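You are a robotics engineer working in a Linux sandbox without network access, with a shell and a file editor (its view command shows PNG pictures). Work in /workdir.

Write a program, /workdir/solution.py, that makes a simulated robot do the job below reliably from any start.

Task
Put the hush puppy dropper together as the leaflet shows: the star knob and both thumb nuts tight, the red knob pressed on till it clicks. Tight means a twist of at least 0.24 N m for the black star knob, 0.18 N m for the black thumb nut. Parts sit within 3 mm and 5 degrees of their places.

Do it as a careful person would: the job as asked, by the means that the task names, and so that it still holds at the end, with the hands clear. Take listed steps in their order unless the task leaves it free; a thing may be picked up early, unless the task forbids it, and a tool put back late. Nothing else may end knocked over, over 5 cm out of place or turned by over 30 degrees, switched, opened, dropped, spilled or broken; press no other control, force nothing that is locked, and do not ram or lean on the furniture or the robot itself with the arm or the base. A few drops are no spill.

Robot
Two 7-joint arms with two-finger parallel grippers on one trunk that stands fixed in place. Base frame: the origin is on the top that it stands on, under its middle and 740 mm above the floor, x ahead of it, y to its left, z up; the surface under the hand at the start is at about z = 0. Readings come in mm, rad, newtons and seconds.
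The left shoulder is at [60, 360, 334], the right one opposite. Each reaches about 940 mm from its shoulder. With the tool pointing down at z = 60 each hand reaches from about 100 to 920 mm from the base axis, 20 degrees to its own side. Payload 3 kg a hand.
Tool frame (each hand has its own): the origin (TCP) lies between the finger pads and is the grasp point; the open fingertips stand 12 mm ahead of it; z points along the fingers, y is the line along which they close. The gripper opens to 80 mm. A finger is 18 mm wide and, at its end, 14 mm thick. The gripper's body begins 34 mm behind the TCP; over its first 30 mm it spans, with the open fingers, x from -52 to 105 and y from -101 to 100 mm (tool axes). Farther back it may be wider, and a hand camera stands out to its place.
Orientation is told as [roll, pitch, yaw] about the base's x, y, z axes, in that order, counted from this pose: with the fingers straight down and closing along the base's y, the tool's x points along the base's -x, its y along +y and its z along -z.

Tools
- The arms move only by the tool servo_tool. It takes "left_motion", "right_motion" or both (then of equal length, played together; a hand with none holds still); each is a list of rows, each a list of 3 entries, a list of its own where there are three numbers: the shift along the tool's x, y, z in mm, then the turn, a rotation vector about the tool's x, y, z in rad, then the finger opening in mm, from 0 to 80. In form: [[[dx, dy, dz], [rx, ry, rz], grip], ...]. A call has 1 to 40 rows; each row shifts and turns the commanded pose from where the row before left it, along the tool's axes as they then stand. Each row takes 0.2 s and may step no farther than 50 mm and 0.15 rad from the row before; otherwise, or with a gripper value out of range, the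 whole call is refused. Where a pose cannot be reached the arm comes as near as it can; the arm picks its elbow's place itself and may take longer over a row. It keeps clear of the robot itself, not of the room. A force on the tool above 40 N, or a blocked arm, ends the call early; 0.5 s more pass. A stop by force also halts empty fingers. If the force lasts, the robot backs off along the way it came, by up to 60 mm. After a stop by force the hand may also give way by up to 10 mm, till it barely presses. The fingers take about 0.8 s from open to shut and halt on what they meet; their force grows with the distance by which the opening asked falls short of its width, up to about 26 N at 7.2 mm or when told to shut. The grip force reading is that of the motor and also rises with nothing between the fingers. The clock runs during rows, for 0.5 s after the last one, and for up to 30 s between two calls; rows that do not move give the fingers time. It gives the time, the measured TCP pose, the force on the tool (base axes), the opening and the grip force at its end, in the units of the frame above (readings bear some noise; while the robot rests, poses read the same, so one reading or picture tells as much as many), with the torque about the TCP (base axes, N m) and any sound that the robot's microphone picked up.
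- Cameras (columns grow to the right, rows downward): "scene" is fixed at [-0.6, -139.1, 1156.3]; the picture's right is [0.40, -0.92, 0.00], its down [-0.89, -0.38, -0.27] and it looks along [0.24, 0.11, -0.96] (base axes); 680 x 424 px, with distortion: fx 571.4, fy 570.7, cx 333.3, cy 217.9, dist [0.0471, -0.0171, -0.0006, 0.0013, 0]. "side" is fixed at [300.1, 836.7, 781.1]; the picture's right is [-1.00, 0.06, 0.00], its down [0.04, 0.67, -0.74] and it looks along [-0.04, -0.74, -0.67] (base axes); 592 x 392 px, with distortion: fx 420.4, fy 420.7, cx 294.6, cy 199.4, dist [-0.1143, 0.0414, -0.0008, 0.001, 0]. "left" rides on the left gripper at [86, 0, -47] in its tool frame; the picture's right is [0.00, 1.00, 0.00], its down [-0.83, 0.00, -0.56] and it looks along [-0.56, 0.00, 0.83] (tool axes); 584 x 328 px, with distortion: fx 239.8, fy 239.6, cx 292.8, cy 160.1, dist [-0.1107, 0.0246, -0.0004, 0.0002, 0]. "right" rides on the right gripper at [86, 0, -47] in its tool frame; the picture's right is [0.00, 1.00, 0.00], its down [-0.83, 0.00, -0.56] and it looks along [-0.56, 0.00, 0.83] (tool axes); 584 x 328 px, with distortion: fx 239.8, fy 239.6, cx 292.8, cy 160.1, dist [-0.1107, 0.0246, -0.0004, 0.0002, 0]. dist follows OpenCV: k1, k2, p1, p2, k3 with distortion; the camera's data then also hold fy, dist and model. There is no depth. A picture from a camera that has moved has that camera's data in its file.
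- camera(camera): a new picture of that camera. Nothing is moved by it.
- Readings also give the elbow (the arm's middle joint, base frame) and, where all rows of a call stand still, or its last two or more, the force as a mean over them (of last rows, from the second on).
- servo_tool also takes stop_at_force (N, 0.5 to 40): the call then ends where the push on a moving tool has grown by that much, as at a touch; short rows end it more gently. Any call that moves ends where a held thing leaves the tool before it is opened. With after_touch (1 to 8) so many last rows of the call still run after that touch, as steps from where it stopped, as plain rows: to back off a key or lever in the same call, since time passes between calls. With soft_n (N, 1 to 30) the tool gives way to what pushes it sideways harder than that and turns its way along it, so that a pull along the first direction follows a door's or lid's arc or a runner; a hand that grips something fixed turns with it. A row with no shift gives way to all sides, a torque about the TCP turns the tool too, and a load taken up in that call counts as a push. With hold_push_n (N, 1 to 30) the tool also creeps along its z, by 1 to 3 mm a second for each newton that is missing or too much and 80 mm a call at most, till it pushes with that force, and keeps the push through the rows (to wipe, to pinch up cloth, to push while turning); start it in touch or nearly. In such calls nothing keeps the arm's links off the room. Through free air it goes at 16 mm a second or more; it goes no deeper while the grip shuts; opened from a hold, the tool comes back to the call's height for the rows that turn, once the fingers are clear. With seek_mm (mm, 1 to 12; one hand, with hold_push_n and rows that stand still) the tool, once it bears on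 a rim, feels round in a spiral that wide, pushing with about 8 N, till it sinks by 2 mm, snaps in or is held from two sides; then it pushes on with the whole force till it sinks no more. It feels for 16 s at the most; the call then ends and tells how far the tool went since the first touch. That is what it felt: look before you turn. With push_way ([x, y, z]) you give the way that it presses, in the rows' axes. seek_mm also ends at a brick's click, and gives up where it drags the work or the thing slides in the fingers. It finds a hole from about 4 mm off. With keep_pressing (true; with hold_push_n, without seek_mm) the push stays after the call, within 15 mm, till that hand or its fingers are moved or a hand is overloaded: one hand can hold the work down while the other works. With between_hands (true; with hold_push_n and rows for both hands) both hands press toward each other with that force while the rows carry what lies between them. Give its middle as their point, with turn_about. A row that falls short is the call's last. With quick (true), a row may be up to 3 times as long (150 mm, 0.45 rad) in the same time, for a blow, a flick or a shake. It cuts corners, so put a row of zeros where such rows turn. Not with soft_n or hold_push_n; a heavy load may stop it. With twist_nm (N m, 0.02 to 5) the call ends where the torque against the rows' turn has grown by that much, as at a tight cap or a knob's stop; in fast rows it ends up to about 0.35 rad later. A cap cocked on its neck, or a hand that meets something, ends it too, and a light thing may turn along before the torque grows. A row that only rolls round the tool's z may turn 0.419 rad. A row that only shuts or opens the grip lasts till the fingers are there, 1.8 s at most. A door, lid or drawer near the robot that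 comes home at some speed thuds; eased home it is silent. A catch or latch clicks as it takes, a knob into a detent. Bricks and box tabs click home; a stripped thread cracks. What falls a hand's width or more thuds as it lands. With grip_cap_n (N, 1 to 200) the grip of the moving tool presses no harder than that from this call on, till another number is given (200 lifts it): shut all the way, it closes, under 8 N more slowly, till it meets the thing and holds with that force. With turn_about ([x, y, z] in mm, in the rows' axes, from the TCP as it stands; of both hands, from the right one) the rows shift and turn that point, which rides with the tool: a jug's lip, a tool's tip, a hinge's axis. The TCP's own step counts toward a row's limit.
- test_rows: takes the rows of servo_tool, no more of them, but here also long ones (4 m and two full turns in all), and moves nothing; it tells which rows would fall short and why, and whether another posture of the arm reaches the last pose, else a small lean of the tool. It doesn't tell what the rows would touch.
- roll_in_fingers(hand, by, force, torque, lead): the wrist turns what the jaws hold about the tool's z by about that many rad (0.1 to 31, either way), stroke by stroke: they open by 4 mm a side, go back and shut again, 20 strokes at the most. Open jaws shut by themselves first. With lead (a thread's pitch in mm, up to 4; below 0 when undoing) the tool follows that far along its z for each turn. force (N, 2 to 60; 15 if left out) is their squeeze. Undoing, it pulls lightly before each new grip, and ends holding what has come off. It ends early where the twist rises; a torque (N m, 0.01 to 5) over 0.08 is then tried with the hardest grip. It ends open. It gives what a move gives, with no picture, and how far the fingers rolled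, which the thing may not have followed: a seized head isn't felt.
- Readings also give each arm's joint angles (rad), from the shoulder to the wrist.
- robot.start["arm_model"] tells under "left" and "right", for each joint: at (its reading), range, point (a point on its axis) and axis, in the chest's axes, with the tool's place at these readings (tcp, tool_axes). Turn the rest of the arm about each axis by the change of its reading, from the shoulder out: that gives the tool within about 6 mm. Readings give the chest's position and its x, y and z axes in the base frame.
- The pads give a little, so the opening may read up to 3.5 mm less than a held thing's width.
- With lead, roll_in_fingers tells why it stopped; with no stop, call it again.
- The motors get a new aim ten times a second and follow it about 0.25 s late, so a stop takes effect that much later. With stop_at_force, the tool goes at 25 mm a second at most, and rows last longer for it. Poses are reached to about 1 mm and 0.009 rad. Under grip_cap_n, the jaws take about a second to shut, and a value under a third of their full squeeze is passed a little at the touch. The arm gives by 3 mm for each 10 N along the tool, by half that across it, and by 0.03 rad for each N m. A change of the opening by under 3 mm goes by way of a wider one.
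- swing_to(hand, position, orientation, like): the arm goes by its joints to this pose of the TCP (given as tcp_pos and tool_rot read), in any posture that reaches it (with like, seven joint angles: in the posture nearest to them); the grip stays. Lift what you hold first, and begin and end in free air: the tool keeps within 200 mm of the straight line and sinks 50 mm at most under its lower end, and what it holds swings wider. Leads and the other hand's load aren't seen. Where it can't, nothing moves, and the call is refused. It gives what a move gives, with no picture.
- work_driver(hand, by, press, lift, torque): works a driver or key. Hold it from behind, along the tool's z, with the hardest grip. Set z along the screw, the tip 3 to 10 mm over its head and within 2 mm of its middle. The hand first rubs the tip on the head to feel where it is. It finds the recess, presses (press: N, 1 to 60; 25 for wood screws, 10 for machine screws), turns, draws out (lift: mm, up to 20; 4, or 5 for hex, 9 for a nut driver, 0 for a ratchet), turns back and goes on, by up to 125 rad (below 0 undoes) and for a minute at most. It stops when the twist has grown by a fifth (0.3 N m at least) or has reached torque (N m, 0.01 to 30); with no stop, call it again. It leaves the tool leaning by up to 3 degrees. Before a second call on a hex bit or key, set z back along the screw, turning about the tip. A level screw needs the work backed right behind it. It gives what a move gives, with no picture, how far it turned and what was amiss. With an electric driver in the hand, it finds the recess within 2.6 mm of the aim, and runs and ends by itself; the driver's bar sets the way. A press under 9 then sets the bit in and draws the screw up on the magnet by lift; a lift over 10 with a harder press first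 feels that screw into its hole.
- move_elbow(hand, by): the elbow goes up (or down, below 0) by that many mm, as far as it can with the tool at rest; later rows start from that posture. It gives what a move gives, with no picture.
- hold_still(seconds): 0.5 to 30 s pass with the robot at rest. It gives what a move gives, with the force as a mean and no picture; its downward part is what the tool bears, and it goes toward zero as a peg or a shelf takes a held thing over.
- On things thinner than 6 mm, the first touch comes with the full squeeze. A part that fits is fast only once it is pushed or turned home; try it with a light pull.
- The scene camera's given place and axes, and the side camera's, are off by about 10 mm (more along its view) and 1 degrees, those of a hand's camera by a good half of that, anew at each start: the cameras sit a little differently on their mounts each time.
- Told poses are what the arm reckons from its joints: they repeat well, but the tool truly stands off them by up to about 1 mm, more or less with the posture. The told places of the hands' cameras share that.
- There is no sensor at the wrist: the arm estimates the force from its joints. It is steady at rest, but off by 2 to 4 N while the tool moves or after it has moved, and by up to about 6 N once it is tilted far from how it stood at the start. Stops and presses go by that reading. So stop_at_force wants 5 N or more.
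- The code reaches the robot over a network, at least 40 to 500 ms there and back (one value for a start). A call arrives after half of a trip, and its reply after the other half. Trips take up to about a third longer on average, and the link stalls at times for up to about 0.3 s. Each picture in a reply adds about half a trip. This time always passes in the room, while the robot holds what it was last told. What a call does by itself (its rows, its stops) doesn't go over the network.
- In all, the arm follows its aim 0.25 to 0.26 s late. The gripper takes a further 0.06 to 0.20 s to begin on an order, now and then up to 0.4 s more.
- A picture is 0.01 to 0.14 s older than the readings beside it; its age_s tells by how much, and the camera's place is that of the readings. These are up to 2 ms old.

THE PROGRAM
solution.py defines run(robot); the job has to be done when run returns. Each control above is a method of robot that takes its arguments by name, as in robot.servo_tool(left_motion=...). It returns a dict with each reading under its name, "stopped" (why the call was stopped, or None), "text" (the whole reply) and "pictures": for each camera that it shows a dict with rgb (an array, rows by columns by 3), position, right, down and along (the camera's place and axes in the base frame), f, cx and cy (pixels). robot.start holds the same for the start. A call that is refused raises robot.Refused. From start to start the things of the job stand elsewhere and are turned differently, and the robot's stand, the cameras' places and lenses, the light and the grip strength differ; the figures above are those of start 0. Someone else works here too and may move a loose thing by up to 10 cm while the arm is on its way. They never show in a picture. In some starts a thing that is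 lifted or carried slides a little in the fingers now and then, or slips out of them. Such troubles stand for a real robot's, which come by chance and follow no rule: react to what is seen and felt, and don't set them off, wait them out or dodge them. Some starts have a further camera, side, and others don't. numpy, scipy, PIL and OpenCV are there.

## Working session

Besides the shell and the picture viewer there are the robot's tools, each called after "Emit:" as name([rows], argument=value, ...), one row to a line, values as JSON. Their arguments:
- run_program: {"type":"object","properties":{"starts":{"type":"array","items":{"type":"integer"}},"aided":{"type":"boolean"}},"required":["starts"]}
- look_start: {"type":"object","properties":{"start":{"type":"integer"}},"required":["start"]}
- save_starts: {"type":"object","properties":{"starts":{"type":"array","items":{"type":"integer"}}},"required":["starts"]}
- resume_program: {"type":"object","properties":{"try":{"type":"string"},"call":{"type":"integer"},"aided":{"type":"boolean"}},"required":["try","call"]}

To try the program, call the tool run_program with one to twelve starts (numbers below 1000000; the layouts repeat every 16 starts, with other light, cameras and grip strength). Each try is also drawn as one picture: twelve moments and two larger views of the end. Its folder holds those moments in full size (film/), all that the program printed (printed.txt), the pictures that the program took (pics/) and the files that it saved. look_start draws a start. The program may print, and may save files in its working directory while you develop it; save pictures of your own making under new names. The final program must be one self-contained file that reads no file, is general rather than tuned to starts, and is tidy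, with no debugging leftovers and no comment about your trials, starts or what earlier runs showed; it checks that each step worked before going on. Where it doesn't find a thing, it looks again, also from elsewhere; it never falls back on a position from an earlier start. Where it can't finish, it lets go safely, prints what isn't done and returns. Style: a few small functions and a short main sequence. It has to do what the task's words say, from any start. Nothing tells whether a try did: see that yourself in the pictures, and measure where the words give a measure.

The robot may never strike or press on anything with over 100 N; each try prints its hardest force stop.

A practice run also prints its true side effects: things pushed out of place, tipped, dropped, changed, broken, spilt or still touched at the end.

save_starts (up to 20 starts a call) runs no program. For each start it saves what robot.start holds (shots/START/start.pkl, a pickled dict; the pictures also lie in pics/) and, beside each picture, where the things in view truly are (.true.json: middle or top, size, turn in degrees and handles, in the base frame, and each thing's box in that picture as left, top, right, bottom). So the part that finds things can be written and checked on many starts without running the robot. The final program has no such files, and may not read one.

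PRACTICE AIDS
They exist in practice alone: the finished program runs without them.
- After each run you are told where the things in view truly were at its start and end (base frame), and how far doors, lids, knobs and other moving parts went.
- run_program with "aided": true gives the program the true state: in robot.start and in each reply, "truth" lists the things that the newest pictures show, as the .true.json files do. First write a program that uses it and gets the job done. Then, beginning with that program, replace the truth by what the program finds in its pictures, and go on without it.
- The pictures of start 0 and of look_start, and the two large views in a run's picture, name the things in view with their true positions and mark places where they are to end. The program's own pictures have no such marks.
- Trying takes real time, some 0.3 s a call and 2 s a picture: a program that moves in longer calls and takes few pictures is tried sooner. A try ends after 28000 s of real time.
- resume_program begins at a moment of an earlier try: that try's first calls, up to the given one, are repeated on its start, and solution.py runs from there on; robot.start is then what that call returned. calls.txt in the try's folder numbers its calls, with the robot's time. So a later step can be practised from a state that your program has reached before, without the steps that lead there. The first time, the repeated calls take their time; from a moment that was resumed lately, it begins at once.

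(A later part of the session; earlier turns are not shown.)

```bash
cd /workdir && sed -n 420,800p solution.py
```

```text
        points, pixels, normals, weights = view.outline(part, [*parts, *others])
        if len(points):
            nudged = view.project(points[:, None] + 0.1 * np.eye(3))
            motion = 10 * ((nudged - pixels[:, None]) * normals[:, None]).sum(2)
            rows.append(np.column_stack([motion, np.cross(points - pivot, motion),
                                         *view.nearest_edges(pixels, normals, reach), weights]))
    rows = np.concatenate(rows)
    return rows[:, :6], *rows[:, 6:].T


def fit(parts, views, slack, others=(), reaches=(6, 4, 3, 2, 2), pivot=None):
    """The rigid motion that lays the parts' edges on those in the pictures.

    slack gives the expected size of the shifts along, and the turns about, the base axes.
    """
    pivot, total, change = parts[-1].centre if pivot is None else pivot, np.zeros(6), np.eye(4)
    stiffness = np.diag(20 / np.square(slack))
    for reach in reaches:
        motion, miss, distinct, weight = edge_equations(
            [part.moved(change) for part in parts], views, others, pivot + total[:3], reach)
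        step = np.zeros(6)
        for scale in (0.6, 0.4, 0.3, 0.25, 0.25):
            trusted = motion.T * distinct * weight / (1 + ((miss - motion @ step) / (scale * reach)) ** 2)
            step = np.linalg.solve(trusted @ motion + stiffness, trusted @ miss - stiffness @ total)
        change = shift(step[:3]) @ turn(step[3:], pivot + total[:3]) @ change
        total += step
    return change


def support(parts, views, others=()):
    """The share of the parts' visible edges that the pictures confirm."""
    _, miss, distinct, weight = edge_equations(parts, views, others, 0, 2)
    return (weight * distinct / (1 + (miss / 1.2) ** 4)).sum() / (weight.sum() + 10)


def matched_rays(views):
    """Features that two views share: the views' indices and the rays in both."""
    sift, found = cv2.SIFT_create(contrastThreshold=0.015, enable_precise_upscale=True), []
    for view in views:
        spots, traits = sift.detectAndCompute(view.rgb, cv2.erode(view.clear, np.ones((25, 25))))
        found.append((view.rays(np.reshape([spot.pt for spot in spots], (-1, 2))), traits))
    matches = [(i, j, found[i][0][best.queryIdx], found[j][0][best.trainIdx])
               for i, j in combinations(range(len(views)), 2) if min(len(found[i][0]), len(found[j][0])) > 1
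               for best, runner_up in cv2.BFMatcher().knnMatch(found[i][1], found[j][1], k=2)
               if best.distance < 0.8 * runner_up.distance]
    return [np.array(column) for column in zip(*matches)]


def landmarks(views):
    """Points on patterned surfaces, where matched rays meet in clusters."""
    first, second, *rays = matched_rays(views)
    poses = np.array([view.pose for view in views])
    a, b = (unit(np.einsum("nij,nj->ni", poses[index, :3, :3], ray)) for index, ray in zip((first, second), rays))
    base, normal = poses[second, :3, 3] - poses[first, :3, 3], np.cross(a, b)
    points = poses[first, :3, 3] + a * ((np.cross(base, b) * normal).sum(1) / ((normal ** 2).sum(1) + 1e-9))[:, None]
    points = points[(abs((base * unit(normal)).sum(1)) < 2) & (norm(normal, axis=1) > 0.15)]
    return points[cKDTree(points).query(points, 4)[0][:, -1] < 15]


def colour_cast(views):
    """How far a camera's shades are off, judged by the wood: the warmer of the two common plain colours."""
    shades = r, g, b = np.hstack([view.shades()[:, ::3, ::3] for view in views])
    plain = (abs(r - g - 0.38 * (r - b)) < 0.11) & (abs(r - b - 0.2) < 0.55) & (g > np.percentile(g, 30))
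    wood = plain & (r - b > (r - b)[plain].mean())
    for _ in range(5):
        wood = plain & (r - b > (np.median((r - b)[wood]) + np.median((r - b)[plain & ~wood])) / 2)
    return np.median((shades - g)[:, wood], 1) - np.float32((0.15, 0, -0.24))


def calibrate(views):
    """The camera's pose on the hand for which matched rays meet and the open pads are in their places."""
    first, second, first_rays, second_rays = matched_rays(views)
    tools = np.array([view.tool for view in views])

    def misses(mount, keep=slice(None)):
        one, two = tools[first[keep]] @ mount, tools[second[keep]] @ mount
        a = np.einsum("nij,nj->ni", one[:, :3, :3], first_rays[keep])
        b = np.einsum("nij,nj->ni", two[:, :3, :3], second_rays[keep])
        planes = np.cross(one[:, :3, 3] - two[:, :3, 3], [a, b])
        return views[0].focal[0] * (planes[0] * b).sum(1) / np.sqrt((planes ** 2).sum((0, 2)) + 1)

    def improved(mount, gate, may_shift):
        def changed(change):
            return shift(may_shift * change[:3]) @ turn(change[3:] / 1000) @ mount

        keep = abs(misses(mount)) < gate
        return changed(least_squares(lambda change: misses(changed(change), keep), np.zeros(6),
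                                     loss="cauchy", f_scale=gate / 4).x)

    mount = MOUNT
    for gate in (15, 4, 1.5):
        mount = improved(mount, gate, True)
    in_hand = [View(view.picture, np.eye(4), None, mount) for view in views]
    offset = fit([Part("pads", np.eye(4))], in_hand, (9, 9, 9, 1e-4, 1e-4, 1e-4), reaches=(12, 8, 5, 3, 2))
    return improved(improved(inverse(offset) @ mount, 4, False), 1.5, False)


# ---------------------------------------------------------------- finding

CELL = 5
TABLE = np.stack(np.meshgrid(np.arange(20, 780, CELL), np.arange(-640, 760, CELL), 0.0, indexing="ij"), -1)[:, :, 0]
FREE = (15, 15, 15, 0.5, 0.5, 0.5)
LEVEL = (15, 15, 15, 1e-4, 1e-4, 0.5)


def attitudes(leans, headings, spins=1):
    """Orientations: spun about the own axis, leant over by these degrees, and headed all round."""
    return [turn(Z * heading) @ turn(X * np.radians(degrees)) @ turn(Z * spin / 2)
            for degrees, heading, spin in product(leans, angles(headings), angles(spins))]


TUMBLED = attitudes([0, 180], 1) + attitudes([30, 150], 8) + attitudes([60, 90, 120], 14)

# A kind's colour, the height and size of its patch from above, the likeness of a sure match, its ways of resting.
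Look = namedtuple("Look", "colour height size sure rests")
LOOKS = {
    "stand": Look("teal", 15, 45, 0.55, attitudes([0], 60)),
    "bridge": Look("teal", 18, 12, 0.7, attitudes([0], 72)[:36] + attitudes([90], 72)[:36]),
    "arm": Look("white", 20, 18, 0.6, attitudes([0, 168], 60)),
    "hopper": Look("steel", 70, 28, 0.5, attitudes([0], 48)[:24] + attitudes([62], 36) + attitudes([180], 48)[:24]),
    "ring": Look("red", 14, 15, 0.62, attitudes([0], 1) + attitudes([30], 8)),
    "plunger": Look("red", 26, 9, 0.5, attitudes([0], 1) + attitudes([75, 93], 48)),
    "red knob": Look("red", 24, 10, 0.72, TUMBLED),
    "cup": Look("white", 22, 18, 0.72, TUMBLED),
    "nozzle": Look("white", 34, 14, 0.6, TUMBLED),
    "thumb nut": Look("black", 13, 8, 0.76, TUMBLED),
    "star knob": Look("black", 22, 11, 0.66, TUMBLED),
    "spring": Look("steel", 20, 6, 0.68, attitudes([0], 1) + attitudes([60], 14) + attitudes([90], 24)[:12]),
}


def top_view(views, colour, height, hidden_by=()):
    """The mean share of a colour over the table at this height."""
    total, count = np.zeros((2,) + TABLE.shape[:2])
    for view in views:
        pixels, shown = view.project(TABLE + height * Z), view.clear * (1 - view.cover(*hidden_by))
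        total += sample(view.colours[colour] * shown, pixels) / 255
        count += sample(shown, pixels)
    return total / (count + 0.3)


def likely_spots(kind, views, known, rise, chances, count=8):
    """Places where a patch of the kind's colour and size lies amid bare table, raised from it by so much."""
    colour, height, size = LOOKS[kind][:3]
    # A part of another colour may lie on the stand's plate.
    taken = [part.skin[part.skin[:, 2] > 18] if part.kind == "stand" and colour != "teal" else part.skin
             for part in known]
    share, bare = chances * top_view(views, colour, rise + height, taken), top_view(views, "ground", 4) > 0.6
    xx, xy, yy = (ndimage.gaussian_filter(share, size / CELL, order, mode="nearest") for order in ((2, 0), 1, (0, 2)))
    patches = -(xx + yy + np.hypot(xx - yy, 2 * xy)) * (size / CELL) ** 2
    patches *= ndimage.gaussian_filter(1.0 * bare, (20 + size) / CELL, mode="constant")
    peaks = (patches == ndimage.maximum_filter(patches, 5)) & (patches > 0.001)
    spots = TABLE[peaks][np.argsort(-patches[peaks])] + rise * Z
    for cloud in taken:
        spots = spots[cKDTree(cloud[:, :2]).query(spots[:, :2])[0] > 6]
    return spots[:count]


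def perches(kind, views, parts, count=4):
    """Places on top of these parts over which the kind's colour shows most."""
    colour, height, size = LOOKS[kind][:3]
    cloud = np.vstack([part.skin for part in parts])
    cloud = cloud[np.argsort(-cloud[:, 2])]
    tops = cloud[np.unique(cloud[:, :2] // 8, axis=0, return_index=True)[1]]
    shares, spots = sum(sample(view.colours[colour], view.project(tops + height / 2 * Z)) / 255 for view in views), []
    for _ in range(count):
        spots.append(tops[shares.argmax()])
        shares[norm(tops - spots[-1], axis=1) < 10 + size] = -1
    return spots


def rough_match(part, views):
    """The part shifted to where its edges and colour match the pictures best, with a score."""
    probes, best = [], np.zeros(3)
    for view in views:
        _, pixels, normals, weights = view.outline(part, most=100)
        if len(pixels):
            pick = np.searchsorted(weights.cumsum(), np.linspace(0.01, 0.99, 50) * weights.sum())
            layer = np.round(np.arctan2(normals[pick, 1], normals[pick, 0]) * 8 / np.pi) % 8
            probes.append((view, pixels[pick] + np.outer(layer, (0, len(view.rgb))),
                           view.project(apply(part.pose, part.shape.skin[:25]))))
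    for span, heights in ((np.linspace(-0.9, 0.9, 9 + 2 * int(part.shape.radius / 14)) * part.shape.radius, [8]),
                          (np.linspace(-5, 5, 5), [-8, 0, 8])):
        shifts = best + np.stack(np.meshgrid(span, span, heights), -1).reshape(-1, 3)
        scores = np.zeros(len(shifts))
        for view, edges, inside in probes:
            slide = view.project(part.centre + shifts) - view.project(part.centre)
            scores += sample(view.edge_maps, edges[:, None] + slide).mean(0)
            scores += sample(view.colours[LOOKS[part.kind].colour], inside[:, None] + slide).mean(0) / 2
        best = shifts[scores.argmax()]
    return scores.max(), part.moved(shift(best))


def isolation(part, views):
    """The share of bare table in a band round the part's outline."""
    shares = [np.zeros(1)]
    for view in views:
        inner, outer = (cv2.dilate(view.cover(part.skin), np.ones((size, size))) for size in (7, 17))
        shares.append(view.colours["ground"][(outer - inner) * view.clear > 0] / 255)
    return np.concatenate(shares).mean()


def likeness(part, views, others=()):
    """How well the pictures show this part at this pose, by edges and colour (0 to 1)."""
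    points, shares = part.skin[:150], [np.zeros(10)]
    if part.kind == "plunger":
        points = apply(part.pose, part.shape.skin[abs(part.shape.skin[:, 2] - 26) < 7])
    for view in views:
        shown = view.sees(points)
        for other in others:
            if other is not part:
                shown &= ~other.hides(points, view.eye)
        shares.append(sample(view.colours[LOOKS[part.kind].colour], view.project(points))[shown] / 255)
    edges = support([part], views, others)
    if part.kind == "spring":
        # It mirrors the wood, so its outline is faint on the bare table; lying alone there counts for it instead.
        edges += np.interp(isolation(part, views), (0.65, 0.85), (0, 0.2))
    return edges * min(0.3 + 1.4 * np.concatenate(shares).mean(), 1)


def skew(part):
    """By how much a part leans more than in the nearest way of resting on level ground."""
    lying = 75 if part.kind in ("star knob", "nozzle", "red knob") else 90
    return min(lean(part.pose) - np.radians((0, lying, 180)), key=abs)


def settle(part, views, others=(), reaches=(6, 4, 3, 2, 2)):
    """The part fitted to the pictures; resting as on level ground unless they clearly show otherwise."""
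    part = part.moved(fit([part], views, FREE, others, reaches))
    if abs(skew(part)) > 0.3:
        return part
    level = part.moved(turn(unit(np.cross(part.pose[:3, 2], Z)) * skew(part), part.centre))
    level = level.moved(fit([level], views, LEVEL, others, (3, 2)))
    return level if support([level], views, others) > support([part], views, others) - 0.06 else part


def overlap(part, others):
    return any(other.shape.contains(apply(inverse(other.pose), part.skin)).mean() > 0.15
               or part.shape.contains(apply(inverse(part.pose), other.skin)).mean() > 0.15 for other in others)


def rated(guesses, views, known):
    """The guesses fitted to the pictures, each with its likeness, as far as they can lie that way."""
    matches = []
    for guess in guesses:
        reach = guess.shape.radius + 20
        near = [part for part in known if norm(part.centre - guess.centre) < part.shape.radius + reach]
        part = settle(guess, views, near)
        propped = any(cdist(part.skin, other.skin).min() < 4 for other in near)
        if -5 < part.skin[:, 2].min() < (300 if propped else 45) and not overlap(part, near):
            matches.append((likeness(part, views, near) + 0.03 * (abs(skew(part)) < 0.01), part))
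    return matches


def nearest_views(views, spot, known):
    """The best views of a spot: those in which no known part hides it, the nearest first."""
    views = [view for view in views if view.sees(spot[None])[0]]
    hidden = [any(part.hides(spot[None], view.eye)[0] for part in known) for view in views]
    return [views[index] for index in np.lexsort(([norm(view.eye - spot) for view in views], hidden))[:6]]


def match(kind, spot, rests, views, known):
    """Poses that a part of this kind could have if it lay on a spot, each with its likeness."""
    views, guesses = nearest_views(views, spot + LOOKS[kind].height * Z, known), []
    for part in [Part(kind, rest) for rest in rests if len(views) > 1]:
        patch = apply(part.pose, 26 * Z) if kind == "plunger" else part.centre
        guesses.append(rough_match(part.moved(shift(spot - (*patch[:2], part.skin[:, 2].min()))), views[:4]))
    return rated([part for _, part in ranked(guesses)[:1 + len(rests) // 20]], views, known)


def find(kind, views, known, earlier=(), chances=1):
    """What may be a part of this kind, besides the known ones: likeness and part, the best first.

    Parts that were seen earlier are tried first; chances weights the cells of the table.
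    """
    matches = [found for part in earlier if part.kind == kind
               for found in rated([part], nearest_views(views, part.centre, known), known)]
    for rise in (0, 20):
        for upright, spot in product((True, False), likely_spots(kind, views, known, rise, chances)):
            if any(score > LOOKS[kind].sure for score, _ in matches):
                return ranked(matches)
            rests = [rest for rest in LOOKS[kind].rests if (lean(rest) < 0.01) == upright]
            matches += match(kind, spot, rests, views, known)
    return ranked(matches)

# ---------------------------------------------------------------- the arms

HAND_SPHERES = np.array([(0, 0, -170, 85), (0, 0, -120, 85), (0, 70, -65, 62), (0, -70, -65, 62), (80, 0, -60, 68)])
SPHERE_RADII = np.append(np.repeat([105, 98, 95], 6), HAND_SPHERES[:, 3])


class Arm:
    """One arm with its gripper and camera. load is the part that it has in a hold, posed in the tool's frame."""

    def __init__(self, robot, side, readings):
        self.robot, self.side, self.readings = robot, side, readings
        self.mount, self.cast, self.opening, self.load, self.hold = MOUNT, 0, 80.0, None, None
        model = readings["arm_model"][side]
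        chest = frame(np.transpose(readings["chest axes"]), readings["chest position"])
        self.zero, self.limits = np.array(model["at"]), np.transpose(model["range"])
        self.points, self.axes = apply(chest, model["point"]), unit(model["axis"] @ chest[:3, :3].T)
        self.zero_pose = chest @ frame(np.transpose(model["tool_axes"]), model["tcp"])
        self.sense = np.sign(self.axes[0, 2])

    def chain(self, joints):
        """For rows of joint angles: the tool poses, and each joint's point and axis."""
        pose, points, axes = np.tile(np.eye(4), (len(joints), 1, 1)), [], []
        for angle, point, axis in zip((joints - self.zero).T, self.points, self.axes):
            points.append(pose[:, :3, :3] @ point + pose[:, :3, 3])
            axes.append(pose[:, :3, :3] @ axis)
            pose = pose @ turn(angle[:, None] * axis, point)
        return pose @ self.zero_pose, np.stack(points, 1), np.stack(axes, 1)

    def solve(self, goals, joints, rounds):
        """The joint angles nearest to the given ones for tool poses, and whether these are reached."""
        for _ in range(rounds):
            pose, points, axes = self.chain(joints)
            error = np.hstack([(goals - pose)[:, :3, 3], 250 * turn_vector(goals @ inverse(pose))])
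            effect = np.concatenate([np.cross(axes, pose[:, None, :3, 3] - points), 250 * axes], 2)
            step = effect @ np.linalg.solve(effect.transpose(0, 2, 1) @ effect + 400 * np.eye(6), error[..., None])
            step = step[..., 0] / np.maximum(abs(step).max(1) / 0.25, 1)
            joints = np.clip(joints + step, self.limits[0] + 0.1, self.limits[1] - 0.1)
        return joints, norm(error, axis=1) < 1

    def postures(self, goals):
        """Elbow-up joint angles for tool poses, and whether these are reached."""
        wrist = goals[:, :3, 3] - 200 * goals[:, :3, 2] - self.points[0]
        bearing = np.arctan2(wrist[:, 1], wrist[:, 0])
        yaw = np.arctan2(-goals[:, 1, 0] - goals[:, 0, 1], goals[:, 1, 1] - goals[:, 0, 0])
        joints, middle = np.tile([0, 0, 0, 2.3, 0, 0.85, 0], (len(goals), 1)), self.limits[:, 6].mean()
        joints[:, 0] = self.sense * bearing
        joints[:, 6] = (self.sense * (bearing - yaw) - middle + np.pi) % (2 * np.pi) + middle - np.pi
        return self.solve(goals, joints, 40)

    def track(self, ways, joints):
        """The joint angles with which the arm follows rows of tool poses, starting from the given ones."""
        course = [np.broadcast_to(joints, (len(ways), 7))]
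        for goals in ways.swapaxes(0, 1):
            course.append(self.solve(goals, course[-1], 6)[0])
        return np.stack(course[1:], 1)

    def spare_angles(self, joints):
        return np.minimum(joints - self.limits[0], self.limits[1] - joints)

    def spheres(self, joints):
        """The middles of the spheres that stand for the upper arm, forearm, wrist and hand."""
        poses, points, _ = self.chain(joints)
        links = np.linspace(points[:, [1, 3, 4]], points[:, [3, 4, 6]], 6, axis=2).reshape(len(joints), -1, 3)
        return np.hstack([links, HAND_SPHERES[:, :3] @ poses[:, :3, :3].transpose(0, 2, 1) + poses[:, None, :3, 3]])

    def link_points(self, joints):
        """Points inside the upper arm, the wrist and the forearm, which bulges to one side."""
        _, points, axes = self.chain(joints)
        bulge = np.linspace(points[:, 3], points[:, 5] + 70 * axes[:, 5], 4, axis=1)
        return np.hstack([self.spheres(joints)[:, :-len(HAND_SPHERES)], bulge])

    def elbow_edge(self, joints):
        """The least y that the elbow takes up."""
        _, points, axes = self.chain(joints)
        return points[:, 3, 1] - 60 * abs(axes[:, 3, 1]) - 65

    def reading(self, name):
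        return np.array(self.readings[f"{self.side}_{name}"], float)

    @property
    def pose(self):
        return frame(Rotation.from_euler("xyz", self.reading("tool_rot")).as_matrix(), self.reading("tcp_pos")) @ DOWN

    @property
    def joints(self):
        return self.reading("joint angles")

    @property
    def sounds(self):
        """What has been heard since a part was last picked up."""
        return self.readings.get("sounds", "")

    def heard_click(self):
        return "snap" in self.sounds or "click" in self.sounds

    @property
```

```bash
cd /workdir && sed -n 800,1230p solution.py
```

```text
    @property
    def width(self):
        return float(self.reading("gripper_width"))

    def call(self, tool, **arguments):
        try:
            reply = getattr(self.robot, tool)(**arguments)
        except self.robot.Refused as refusal:
            raise Refusal(f"{tool} was refused ({refusal})") from refusal
        self.readings.update(reply, sounds=f"{self.sounds} {reply.get('heard') or ''}".strip())
        if self.load and self.width < min(self.hold.width / 2, self.hold.limits[0]):
            self.load = None
            raise Setback(f"the {self.hold.kind} slipped out of the fingers")
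        return reply

    def rows(self, poses):
        changes = inverse([self.pose, *poses[:-1]]) @ poses
        return [[change[:3, 3].tolist(), turn_vector(change).tolist(), self.opening] for change in changes]

    def servo(self, poses, **options):
        return self.call("servo_tool", **{f"{self.side}_motion": self.rows(poses)}, **options)

    def can_follow(self, *goals):
        return "every row is in reach" in self.call("test_rows", **{f"{self.side}_motion": self.rows(goals)})["text"]

    def follow(self, goals, step, **options):
        """Moves straight from goal to goal and tells what stopped it. A load that only slides does not."""
        stretches = zip((self.pose, *goals), goals)
        poses = np.concatenate([steps(start, end, step, min(step / 60, 0.12)) for start, end in stretches])
        for first in range(0, len(poses), 40):
            stop = self.servo(poses[first:first + 40], **options)["stopped"]
            if stop and "left the tool" in stop:
                return self.follow(poses[norm(poses - self.pose, axis=(1, 2)).argmin():], step, **options)
            if stop:
                return stop
        return None

    def glide(self, *goals, step=35):
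        """Moves through free air."""
        if stop := self.follow(goals, step):
            raise Setback(f"the {self.side} hand was stopped ({stop})")

    def feel(self, goal, force=6):
        """Moves straight and slowly; tells whether a touch ended the move."""
        return bool(self.follow([goal], 2.5, stop_at_force=force))

    def push(self, force, rows=5, **options):
        """Presses straight down with this force."""
        return self.servo([self.pose] * rows, hold_push_n=force, push_way=(-self.pose[2, :3]).tolist(), **options)

    def swing(self, goal, joints):
        orientation = Rotation.from_matrix((goal @ DOWN)[:3, :3]).as_euler("xyz")
        reply = self.call("swing_to", hand=self.side, position=goal[:3, 3].tolist(),
                          orientation=orientation.tolist(), like=joints.tolist())
        if reply["stopped"]:
            raise Setback(f"the {self.side} arm was stopped ({reply['stopped']})")

    def grip(self, opening):
        self.opening = float(opening)
        self.servo([self.pose] * 2, grip_cap_n=200)

    def straddle(self, hold, tool):
        """Brings the open fingers to both sides of a part."""
        self.hold, self.opening = hold, hold.opening
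        self.glide(tool @ shift(-35 * Z), step=12)
        touched = self.feel(tool @ shift(-8 * Z)) or self.feel(tool)
        if touched and norm(self.pose - tool) > hold.shortfall:
            raise Setback(f"the fingers met something on their way to the {hold.kind}")

    def shut(self):
        self.grip(0)
        if not self.hold.limits[0] < self.width < self.hold.limits[1]:
            raise Setback(f"the fingers missed the {self.hold.kind}")

    def roll(self, angle, pitch, about, speed=0.4, **options):
        """Turns the hand about an axis along its fingers, following a thread; tells what stopped it."""
        count = int(abs(angle) / speed) + 1
        rows = [[[0, 0, pitch * angle / count / 2 / np.pi], [0, 0, angle / count], self.opening]] * count
        reply = self.call("servo_tool", **{f"{self.side}_motion": rows}, turn_about=[*about[:2], 0], **options)
        return reply["stopped"]

    def look(self):
        self.call("hold_still", seconds=0.5)
        picture = self.call("camera", camera=self.side)["pictures"][self.side]
        return View(picture, self.pose, self.width, self.mount, self.cast, self.load)

    def measure_load(self, view):
        """Corrects the load's pose if it has sunk or turned between the pads."""
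        plumb = turn(np.arctan2(view.tool[2, 0], -view.tool[2, 2]) * Y) @ shift(-5 * Z)
        views, load = [View(view.picture, plumb, view.opening, self.mount)], self.load.moved(plumb)

        def fitted(part, slack, reaches):
            return part.moved(fit([part], views, slack, (), reaches, pivot=np.zeros(3)))

        # One picture tells the distance of a small part badly, and little at all about the spring's faint outline.
        sideways, proof = 5 if load.shape.radius > 60 else 0.15, 0.17 if load.kind == "spring" else 0.06
        firm = fitted(load, (0.2, 0.3, 0.3, 0.005, 0.01, 0.005), (4, 3, 2))
        options = [(support([firm], views) + proof, firm)]
        for drop, angle in product((0, 3.5, 7), (0, -0.12, 0.12)):
            guess = firm.moved(shift(drop * Z) @ turn(angle * Y))
            slid = fitted(guess, (sideways, 0.3, 5, 0.005, 0.2, 0.01), (8, 5, 3, 2))
            options.append((support([slid], views) - norm(slid.skin - firm.skin, axis=1).mean() / 100, slid))
        self.load = ranked(options)[0][1].moved(inverse(plumb))


# ---------------------------------------------------------------- free space

def hand_boxes(width, opening):
    """The hand's half on tool +y as boxes: lower and upper corners, and the gap wanted round each."""
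    inner, outer = width / 2, opening / 2
    boxes = np.array([(-9.5, inner, -9, 9.5, outer + 15, 10.5, 3), (-11, inner, -17, 11, outer + 22, -9, 4),
                      (-12, inner + 6, -34, 12, outer + 27, -17, 4), (-32, 0, -110, 32, 103, -34, 8),
                      (-52, 0, -95, 105, 22, -34, 8), (-55, 0, -210, 55, 55, -110, 20)])
    return boxes[:, :3], boxes[:, 3:6], boxes[:, 6]


def hand_gaps(boxes, tool, points):
    """The distances of points from the hand, in units of the wanted gap."""
    low, high, wanted = boxes
    local = (points - tool[:3, 3]) @ tool[:3, :3]
    local[:, 1] = abs(local[:, 1])
    near = (local[:, 2] < 22) & (local[:, 1] < 130) & (abs(local[:, 0] - 20) < 120)
    gaps, local = np.full(len(points), 9.0), local[near, None]
    gaps[near] = (norm(local - np.clip(local, low, high), axis=2) / wanted).min(1)
    return gaps


def gap_cost(gaps):
    return 2 * np.exp(-2 * np.maximum(gaps, 0)) + BLOCKED * (gaps < 0.15)


def column(x, y, radii, heights):
    levels = np.arange(10, heights[-1], 15)
    return turned(*zip(np.interp(levels, heights, radii), levels), at=(x, y)).reshape(-1, 3)


def leaflet_heights(marks, width=425, depth=200, height=265):
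    """How high the leaning leaflet may stand over each cell of the table, judged by the marks on its face."""
    marks = np.vstack([Z, marks[marks[:, 2] > 40]])
    corners = np.random.default_rng(0).choice(marks, (3, 400))
    normals = unit(np.cross(corners[1] - corners[0], corners[2] - corners[0]))
    on_plane = (abs(((marks[:, None] - corners[0]) * normals).sum(2)) < 3) & (abs(abs(normals[:, 2]) - 0.5) < 0.2)
    face = marks[on_plane[:, on_plane.sum(0).argmax()]]
    if len(face) < 30:
        return np.zeros(TABLE.shape[:2])
    normal = np.linalg.eigh(np.cov(face.T))[1][:, 0]
    heights, along = (face.mean(0) - TABLE) @ normal / normal[2], unit(np.cross(normal, Z))
    first, last = np.percentile(face @ along, (1, 99))
    within = (TABLE @ along > last - width) & (TABLE @ along < first + width)
    return np.clip(heights, 0, height) * within * (heights * abs(normal[2]) < depth * norm(normal[:2]))


AWKWARD, BLOCKED = 20, 100
CEILING, RIGHT_WALL = 390, -540
HAND_UNDERSIDE = np.array([
    *product((0,), (-50, 0, 50), (12,)), *product((-40, 40), (-100, -50, 0, 50, 100), (-34, -110)),
    *product((105,), (0,), (-34, -95)), *product((-60, 60), (-60, 60), (-170, -250, -330))])
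TRUNK = np.vstack([column(0, 0, (50, 48, 0), (0, 130, 165)), column(-60, 0, (26, 26), (0, 800)),
                   *[column(60, y, (78, 60, 65, 105, 105, 60), (0, 140, 220, 290, 370, 410)) for y in (360, -360)]])


class Room:
    """What is known of the table: loose and seated parts, the boards, the leaflet, and space not seen to be free."""

    def __init__(self):
        self.loose, self.seated, self.fixtures = [], [], []
        self.floor, self.back_wall = np.zeros(TABLE.shape[:2]), 660
        self.bare, self.once_bare = np.zeros((2,) + TABLE.shape[:2], bool)
        self.leaflet, self.unseen, self.risk = np.zeros((0, 3)), np.zeros((0, 3)), np.zeros(0)

    def things(self, without=None):
        return [part for part in self.loose + self.seated + self.fixtures if part is not without]

    def chart(self, views):
        self.chart_floor(views)
        marks = landmarks(views)
        marks = marks[self.lookup(self.bare, marks) == 0]
        heights = leaflet_heights(marks) * ~ndimage.binary_erosion(self.bare)
        covered = ndimage.binary_dilation(heights > 0, iterations=3)
        tops, rim = TABLE + heights[..., None] * Z, (heights > 0) & ~ndimage.binary_erosion(heights > 0)
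        self.leaflet = np.vstack([tops[heights > 0][::2], *np.linspace(TABLE[rim][::2], tops[rim][::2], 16)])
        self.chart_space(views, ~self.bare & ~covered, marks[self.lookup(covered, marks) == 0])

    def chart_floor(self, views):
        """Maps the bare table, which ends at the wall, and the boards on it."""
        outlines = [part.skin for part in self.loose + self.seated]
        patches, _ = ndimage.label(top_view(views, "ground", 4, outlines) > 0.6)
        self.bare = ndimage.binary_fill_holes(patches == np.bincount(patches[patches > 0]).argmax())
        self.once_bare |= self.bare
        self.back_wall = TABLE[self.bare.sum(1) > 20, 0, 0].max()
        yellow = ndimage.binary_opening(self.bare * top_view(views, "yellow", 8, outlines) > 0.5, iterations=2)
        patches, count = ndimage.label(ndimage.binary_dilation(yellow, iterations=5))
        self.floor[:] = 0
        for label in range(1, count + 1):
            cv2.fillConvexPoly(self.floor, cv2.convexHull(np.argwhere((yellow * patches).T == label)), 8)

    def chart_space(self, views, unknown, marks):
        """Keeps the space over unknown cells through which no table was seen; beneath marks it is surely taken."""
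        cells = TABLE[::3, ::3][unknown[::3, ::3], None] + np.arange(20, 280, 15)[:, None] * Z
        free = np.zeros(cells.shape[:2], bool)
        for view in views:
            ground = cv2.morphologyEx(view.colours["ground"] * view.clear, cv2.MORPH_OPEN, np.ones((7, 7)))
            landing = view.eye + (cells - view.eye) * view.eye[2] / np.maximum(view.eye - cells, 1)[..., 2:]
            free |= (self.lookup(self.bare, landing) > 0) & (sample(ground, view.project(cells)) > 128)
        self.unseen = cells[(free.cumsum(1) == 0) & (cells[..., 0] < self.back_wall)]
        beneath = (marks[:, None] - np.arange(10, 280, 15)[:, None] * Z).reshape(-1, 3)
        self.risk = 0.004 + 0.3 * np.exp(-self.unseen[:, 2] / 30) + 3 * (cKDTree(beneath).query(self.unseen)[0] < 18)

    @staticmethod
    def lookup(chart, points):
        return sample(chart.astype(np.float32), (points - TABLE[0, 0])[..., 1::-1] / CELL)

    def grounded(self, part):
        return part.moved(shift((self.lookup(self.floor, part.skin).min() - part.skin[:, 2].min()) * Z))

    def skins(self, without=None):
        return np.vstack([self.leaflet, *[part.skin for part in self.things(without)]])

    def obstacles(self, without=None):
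        return np.vstack([TRUNK, self.skins(without)])

    def crowding(self, tools, width, opening, without=None):
        """A cost for each tool pose that grows as the hand nears anything."""
        boxes = low, high, wanted = hand_boxes(width, opening)
        corners = np.array([np.where(pick, low, high) * (1, side, 1)
                            for *pick, side in product((0, 1), (0, 1), (0, 1), (1, -1))])
        placed = corners.reshape(-1, 3) @ tools[:, :3, :3].transpose(0, 2, 1) + tools[:, None, :3, 3]
        heights = (placed[..., 2] - self.lookup(self.floor, placed)) / np.tile(wanted, len(corners))
        costs = gap_cost(2 * heights.min(1)) + gap_cost((self.back_wall - placed[..., 0].max(1)) / 20)
        middle, spread = tools[:, :3, 3].mean(0), norm(np.ptp(tools[:, :3, 3], axis=0)) + 260
        solid, near = self.obstacles(without), norm(self.unseen - middle, axis=1) < spread
        solid, unseen, risk = solid[norm(solid - middle, axis=1) < spread], self.unseen[near], self.risk[near]
        for index in np.flatnonzero(costs < BLOCKED):
            costs[index] += gap_cost(hand_gaps(boxes, tools[index], solid).min(initial=9))
            costs[index] += risk[hand_gaps(boxes, tools[index], unseen) < 1].sum()
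        return costs

    def headroom(self, tools, load):
        """How far each tool pose has to rise for the hand and its load to be well above everything."""
        cloud = np.vstack([self.skins(), self.unseen[(self.risk > 1) | (self.unseen[:, 2] < 90)]])
        tops = np.full(TABLE.shape[:2], 35.0 if load else 140.0 if self.bare.any() else 250.0)
        cells = np.ravel_multi_index(((cloud - TABLE[0, 0])[:, :2].T / CELL).astype(int), tops.shape, mode="clip")
        np.maximum.at(tops.ravel(), cells, cloud[:, 2])
        body = np.vstack([HAND_UNDERSIDE, load.skin[:100]]) if load else HAND_UNDERSIDE
        placed = body @ tools[:, :3, :3].transpose(0, 2, 1) + tools[:, None, :3, 3]
        return (self.lookup(ndimage.maximum_filter(tops, 17), placed) + 35 - placed[..., 2]).max(1)

    def distance_to_tall(self, spots, without):
        cloud = np.vstack([self.obstacles(without), self.unseen])
        return cKDTree(cloud[cloud[:, 2] > 45, :2]).query(spots[:, :2])[0]

    def free_spots(self, radius, without):
        """Places on the table or a board with this much level, empty room round them."""
        empty = self.bare & (ndimage.morphological_gradient(self.floor, 3) == 0)
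        spots = (TABLE + self.floor[..., None] * Z)[ndimage.distance_transform_edt(empty) * CELL > min(radius, 50)]
        return spots[cKDTree(self.obstacles(without)[:, :2]).query(spots[:, :2])[0] > radius]


# ---------------------------------------------------------------- grasps

TILTS = np.radians([*range(-180, 180, 15), -158, -38, -22, 22, 38, 158])


class Hold:
    """A way of gripping a kind of part.

    places lists (point, closing direction, cost) in the part's frame, depths how far the TCP may stay
    behind such a point. The fingers come with the opening and close to about the width, within the
    limits; they still get a grip if a touch stops them early by no more than the shortfall.
    """

    def __init__(self, kind, places, depths, width, opening, shortfall=4.5, limits=None):
        self.kind, self.places, self.depths = kind, places, depths
        self.width, self.opening, self.shortfall = width, float(opening), shortfall
        self.limits = limits or (max(width - 6, width / 2), width + 4)

    @cached_property
    def grasps(self):
        """The tool poses in the part's frame, and their costs."""
        boxes, found = hand_boxes(self.width + 6, self.opening), []
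        for (point, closing, cost), tilt, depth in product(self.places, TILTS, self.depths):
            along = -Y if closing[2] else -Z
            pose = frame(np.column_stack([np.cross(closing, along), closing, along]), point)
            pose = pose @ turn(tilt * Y) @ shift(-depth * Z)
            if (along[2] or abs(tilt) < 0.1) and hand_gaps(boxes, pose, SHAPES[self.kind].skin).min() > 0.1:
                found.append((pose, cost + 2 * abs(tilt) + 0.15 * abs(depth - self.depths[0])))
        return [np.array(column) for column in zip(*found)]


def across(*heights):
    return [((0, 0, height), X, 0.4 * rank) for rank, height in enumerate(heights)]


def both_ways(places):
    return [(point, sign * closing, cost) for point, closing, cost in places for sign in (1, -1)]


def radial(radius, height, middle, turns):
    ways = [apply(turn((middle + angle) * Z), X) for angle in turns]
    return both_ways([(radius * way + height * Z, way, abs(angle)) for way, angle in zip(ways, turns)])


HOLDS = [
    Hold("cup", across(18), (0, 5, 9), 55.6, 68),
    Hold("arm", both_ways([((0, y, 9), X, abs(y - 44) / 15) for y in (34, 44, 58, 72)]), (4.5, 7), 35.8, 48),
    Hold("arm", both_ways([((x, 0, 9), Y, 4) for x in (-39, 39)]), (4.5, 7), 19.6, 30),
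    Hold("star knob", radial(0.6, 20, 0, [0]), (0, 5, 9), 35.5, 47),
    Hold("star knob", both_ways([((0, 0, 20), apply(turn(a * Z), X), 3) for a in (-0.21, 0.21)]), (0, 5, 9), 35.5, 47),
    Hold("nozzle", across(39), (9, 5, 0), 46, 57),
    Hold("nozzle", [((0, 0, 52), X, 3)], (4, 8), 30, 38),
    Hold("ring", radial(18.6, 2.5, 0, [0]), (11,), 8.7, 21),
    Hold("hopper", radial(50.5, 68, np.pi / 2, (0, 0.35, -0.35, 0.7, -0.7, 0.95, -0.95)), (0, 5), 3, 22, 12),
    Hold("plunger", across(104), (0, 4, 7), 12, 32),
    Hold("plunger", [((0, 0, z), X, 4) for z in (44, 70, 90, 110)], (3, 7, 10), 12, 24),
    Hold("spring", across(27, 20), (5, 0, 9), 19.4, 31),
    Hold("spring", [((0, 0, 16.2), Z, 3)], (5, 9, 12, 14), 32.5, 43),
    Hold("bridge", [((x, 0, 5), Y, abs(x) / 20) for x in (0, 18, -18)], (8,), 24, 38),
    Hold("bridge", [((x, 0, 5), Y, 4 + abs(x) / 20) for x in range(-75, 76, 25)], (8, 11), 24, 34),
    Hold("bridge", [((x, 0, 5), Z, 4 + abs(x) / 20) for x in range(-60, 61, 40)], (5, 12), 10, 22),
    Hold("thumb nut", across(9), (5, 7, 9, 11), 27.6, 38),
    Hold("red knob", across(22.4), (0, 4), 32, 43),
]
SYMMETRY = {"arm": 1, "hopper": 2, "bridge": 2, "star knob": 5}
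STAND_OFF = 80
PARKS = {"left": shift((290, 660, CEILING)) @ turn(0.9 * Z) @ DOWN, "right": shift((340, -385, CEILING)) @ DOWN}
Plan = namedtuple("Plan", "cost arm hold pose grasp direct")


def usual_hold(kind):
    return next(hold for hold in HOLDS if hold.kind == kind)


def spins(kind):
    """The turns about its own axis that leave a part as it was."""
    return turn(np.outer(angles(SYMMETRY.get(kind, 24)), Z))


@cache
def final_lean(kind, degrees):
    """The lean at which a part comes to rest when it is set down with about this one."""
    def height(angle):
        part = Part(kind, turn(np.radians(angle) * X))
        return part.centre[2] - part.skin[:, 2].min()

    degrees = 5 * round(degrees / 5) + 5
    while (lower := min((degrees, degrees - 5, degrees + 5), key=height)) != degrees:
        degrees = lower
    return np.radians(abs(degrees))


def toppled(part):
    """The part as it comes to rest when it is let go on its lowest point."""
    angle = lean(part.pose) - final_lean(part.kind, round(np.degrees(lean(part.pose))))
    return part.moved(turn(angle * unit(np.cross(part.pose[:3, 2], Z)), part.skin[part.skin[:, 2].argmin()]))


def ways_down(part, may_turn):
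    """Costs and poses for letting a part go over the origin. The more upright it will stand, the better."""
    degrees, ways = np.round(np.degrees(lean(part.pose)), -1), []
    leans = {(max(degrees - righting, 0), 0) for righting in (0, 45, 60, 75, 180)}
    if degrees > 140:
        # To turn a part over, the hand has to lie so flat that it cannot get quite down to the table.
        leans |= {(100, 10), (90, 10), (90, 22), (85, 34), (75, 44)}
    poses = [(pose, gap) for angle, gap in leans for pose in attitudes({angle, -angle}, 12)]
    for pose, gap in poses if may_turn else [(pose @ part.pose, 0) for pose in attitudes([0], 12)]:
        held = Part(part.kind, pose)
        final, turned = lean(toppled(held).pose), norm(turn_vector(pose @ inverse(part.pose)))
        cost = 6 * np.sqrt(final) + 9 * (final > 2) + 2 * abs(final - lean(pose)) + 0.3 * turned + gap / 10
        ways.append((cost, shift(-np.append(held.centre[:2], held.skin[:, 2].min() - 0.5 - gap)) @ pose))
    return ways


# ---------------------------------------------------------------- planning

class Planner:
    """Chooses arms, grasps and ways through the room."""

    def __init__(self, arms, room):
        self.arms, self.room = arms, room
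        self.parks = {arm: PARKS[arm.side] for arm in arms}

    def other(self, arm):
        return self.arms[arm is self.arms[0]]

    @cache
    def rest_of_robot(self, arm):
        """Spheres (middle, radius) for the trunk and the other arm when it is parked."""
        other = self.other(arm)
        parked = np.column_stack([other.spheres(other.postures(self.parks[other][None])[0])[0], SPHERE_RADII])
        posts = [(*other.points[0, :2], 330, 78), (-60, 0, 800, 25), (0, 0, 130, 22)]
        return np.vstack([parked, [(x, y, z, radius) for x, y, top, radius in posts for z in range(0, top, 60)]])

    def spare_room(self, arm, joints):
        """For each posture: how far the arm stays from the rest of the robot."""
        robot = self.rest_of_robot(arm)
        gaps = (cdist(arm.spheres(joints).reshape(-1, 3), robot[:, :3]) - robot[:, 3]).min(1)
        return (gaps.reshape(len(joints), -1) - SPHERE_RADII).min(1)

    def strain(self, arm, joints):
        """A cost for each posture from the arm's joint limits and the room that its links need."""
        costs = np.exp(-arm.spare_angles(joints) / 0.15).sum(1) + np.exp(3 - 5 * joints[:, 3]) + 0.3 * joints[:, 2] ** 2
        links, spare = arm.link_points(joints), self.spare_room(arm, joints)
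        solid = np.vstack([self.room.skins()[::5], self.room.unseen[self.room.risk > 1]])
        gaps = np.minimum(cKDTree(solid).query(links, distance_upper_bound=200)[0], links[..., 2] - 8).min(1)
        costs += gap_cost((gaps - 62) / 25) + gap_cost((arm.elbow_edge(joints) - RIGHT_WALL) / 25)
        return costs + 3 * np.exp(-spare / 20) + BLOCKED * (spare < -25)

    def reaching(self, arm, tools):
        joints, reached = arm.postures(tools)
        return np.where(reached, self.strain(arm, joints), np.inf)

    def effort(self, arm, hold, tools, without):
        """A cost for each tool pose of going there, gripping or letting go, and leaving again."""
        shape, tools = tools.shape[:-2], tools.reshape(-1, 4, 4)
        costs, back = np.where(lean(tools) > 1.4, 0.0, np.inf), tools @ shift(-STAND_OFF * Z)
        for poses, share, penalty in ((tools, 1, np.inf), (back, 0.3, np.inf), (shift(50 * Z) @ tools, 0.3, np.inf),
                                      (shift(50 * Z) @ back, 0.1, 3), (shift(100 * Z) @ back, 0.1, 3)):
            for measure in (lambda some: self.room.crowding(some, hold.width, hold.opening, without),
                            lambda some: self.reaching(arm, some)):
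                if (possible := costs < BLOCKED).any():
                    more = measure(poses[possible])
                    costs[possible] += np.where(more < BLOCKED, share * more, penalty)
        return costs.reshape(shape)

    def seating(self, arm, hold, grasps, seat, without=None):
        """For each grasp: the cost of seating the part with it, and the part's best pose on the seat."""
        targets = seat @ spins(hold.kind)
        costs = np.full((len(grasps), len(targets)), np.inf)
        usable = lean(grasps) > (np.pi - 0.15 if hold.kind == "ring" else 1.4)
        costs[usable] = self.effort(arm, hold, targets @ grasps[usable, None], without)
        return costs.min(1), targets[costs.argmin(1)]
```

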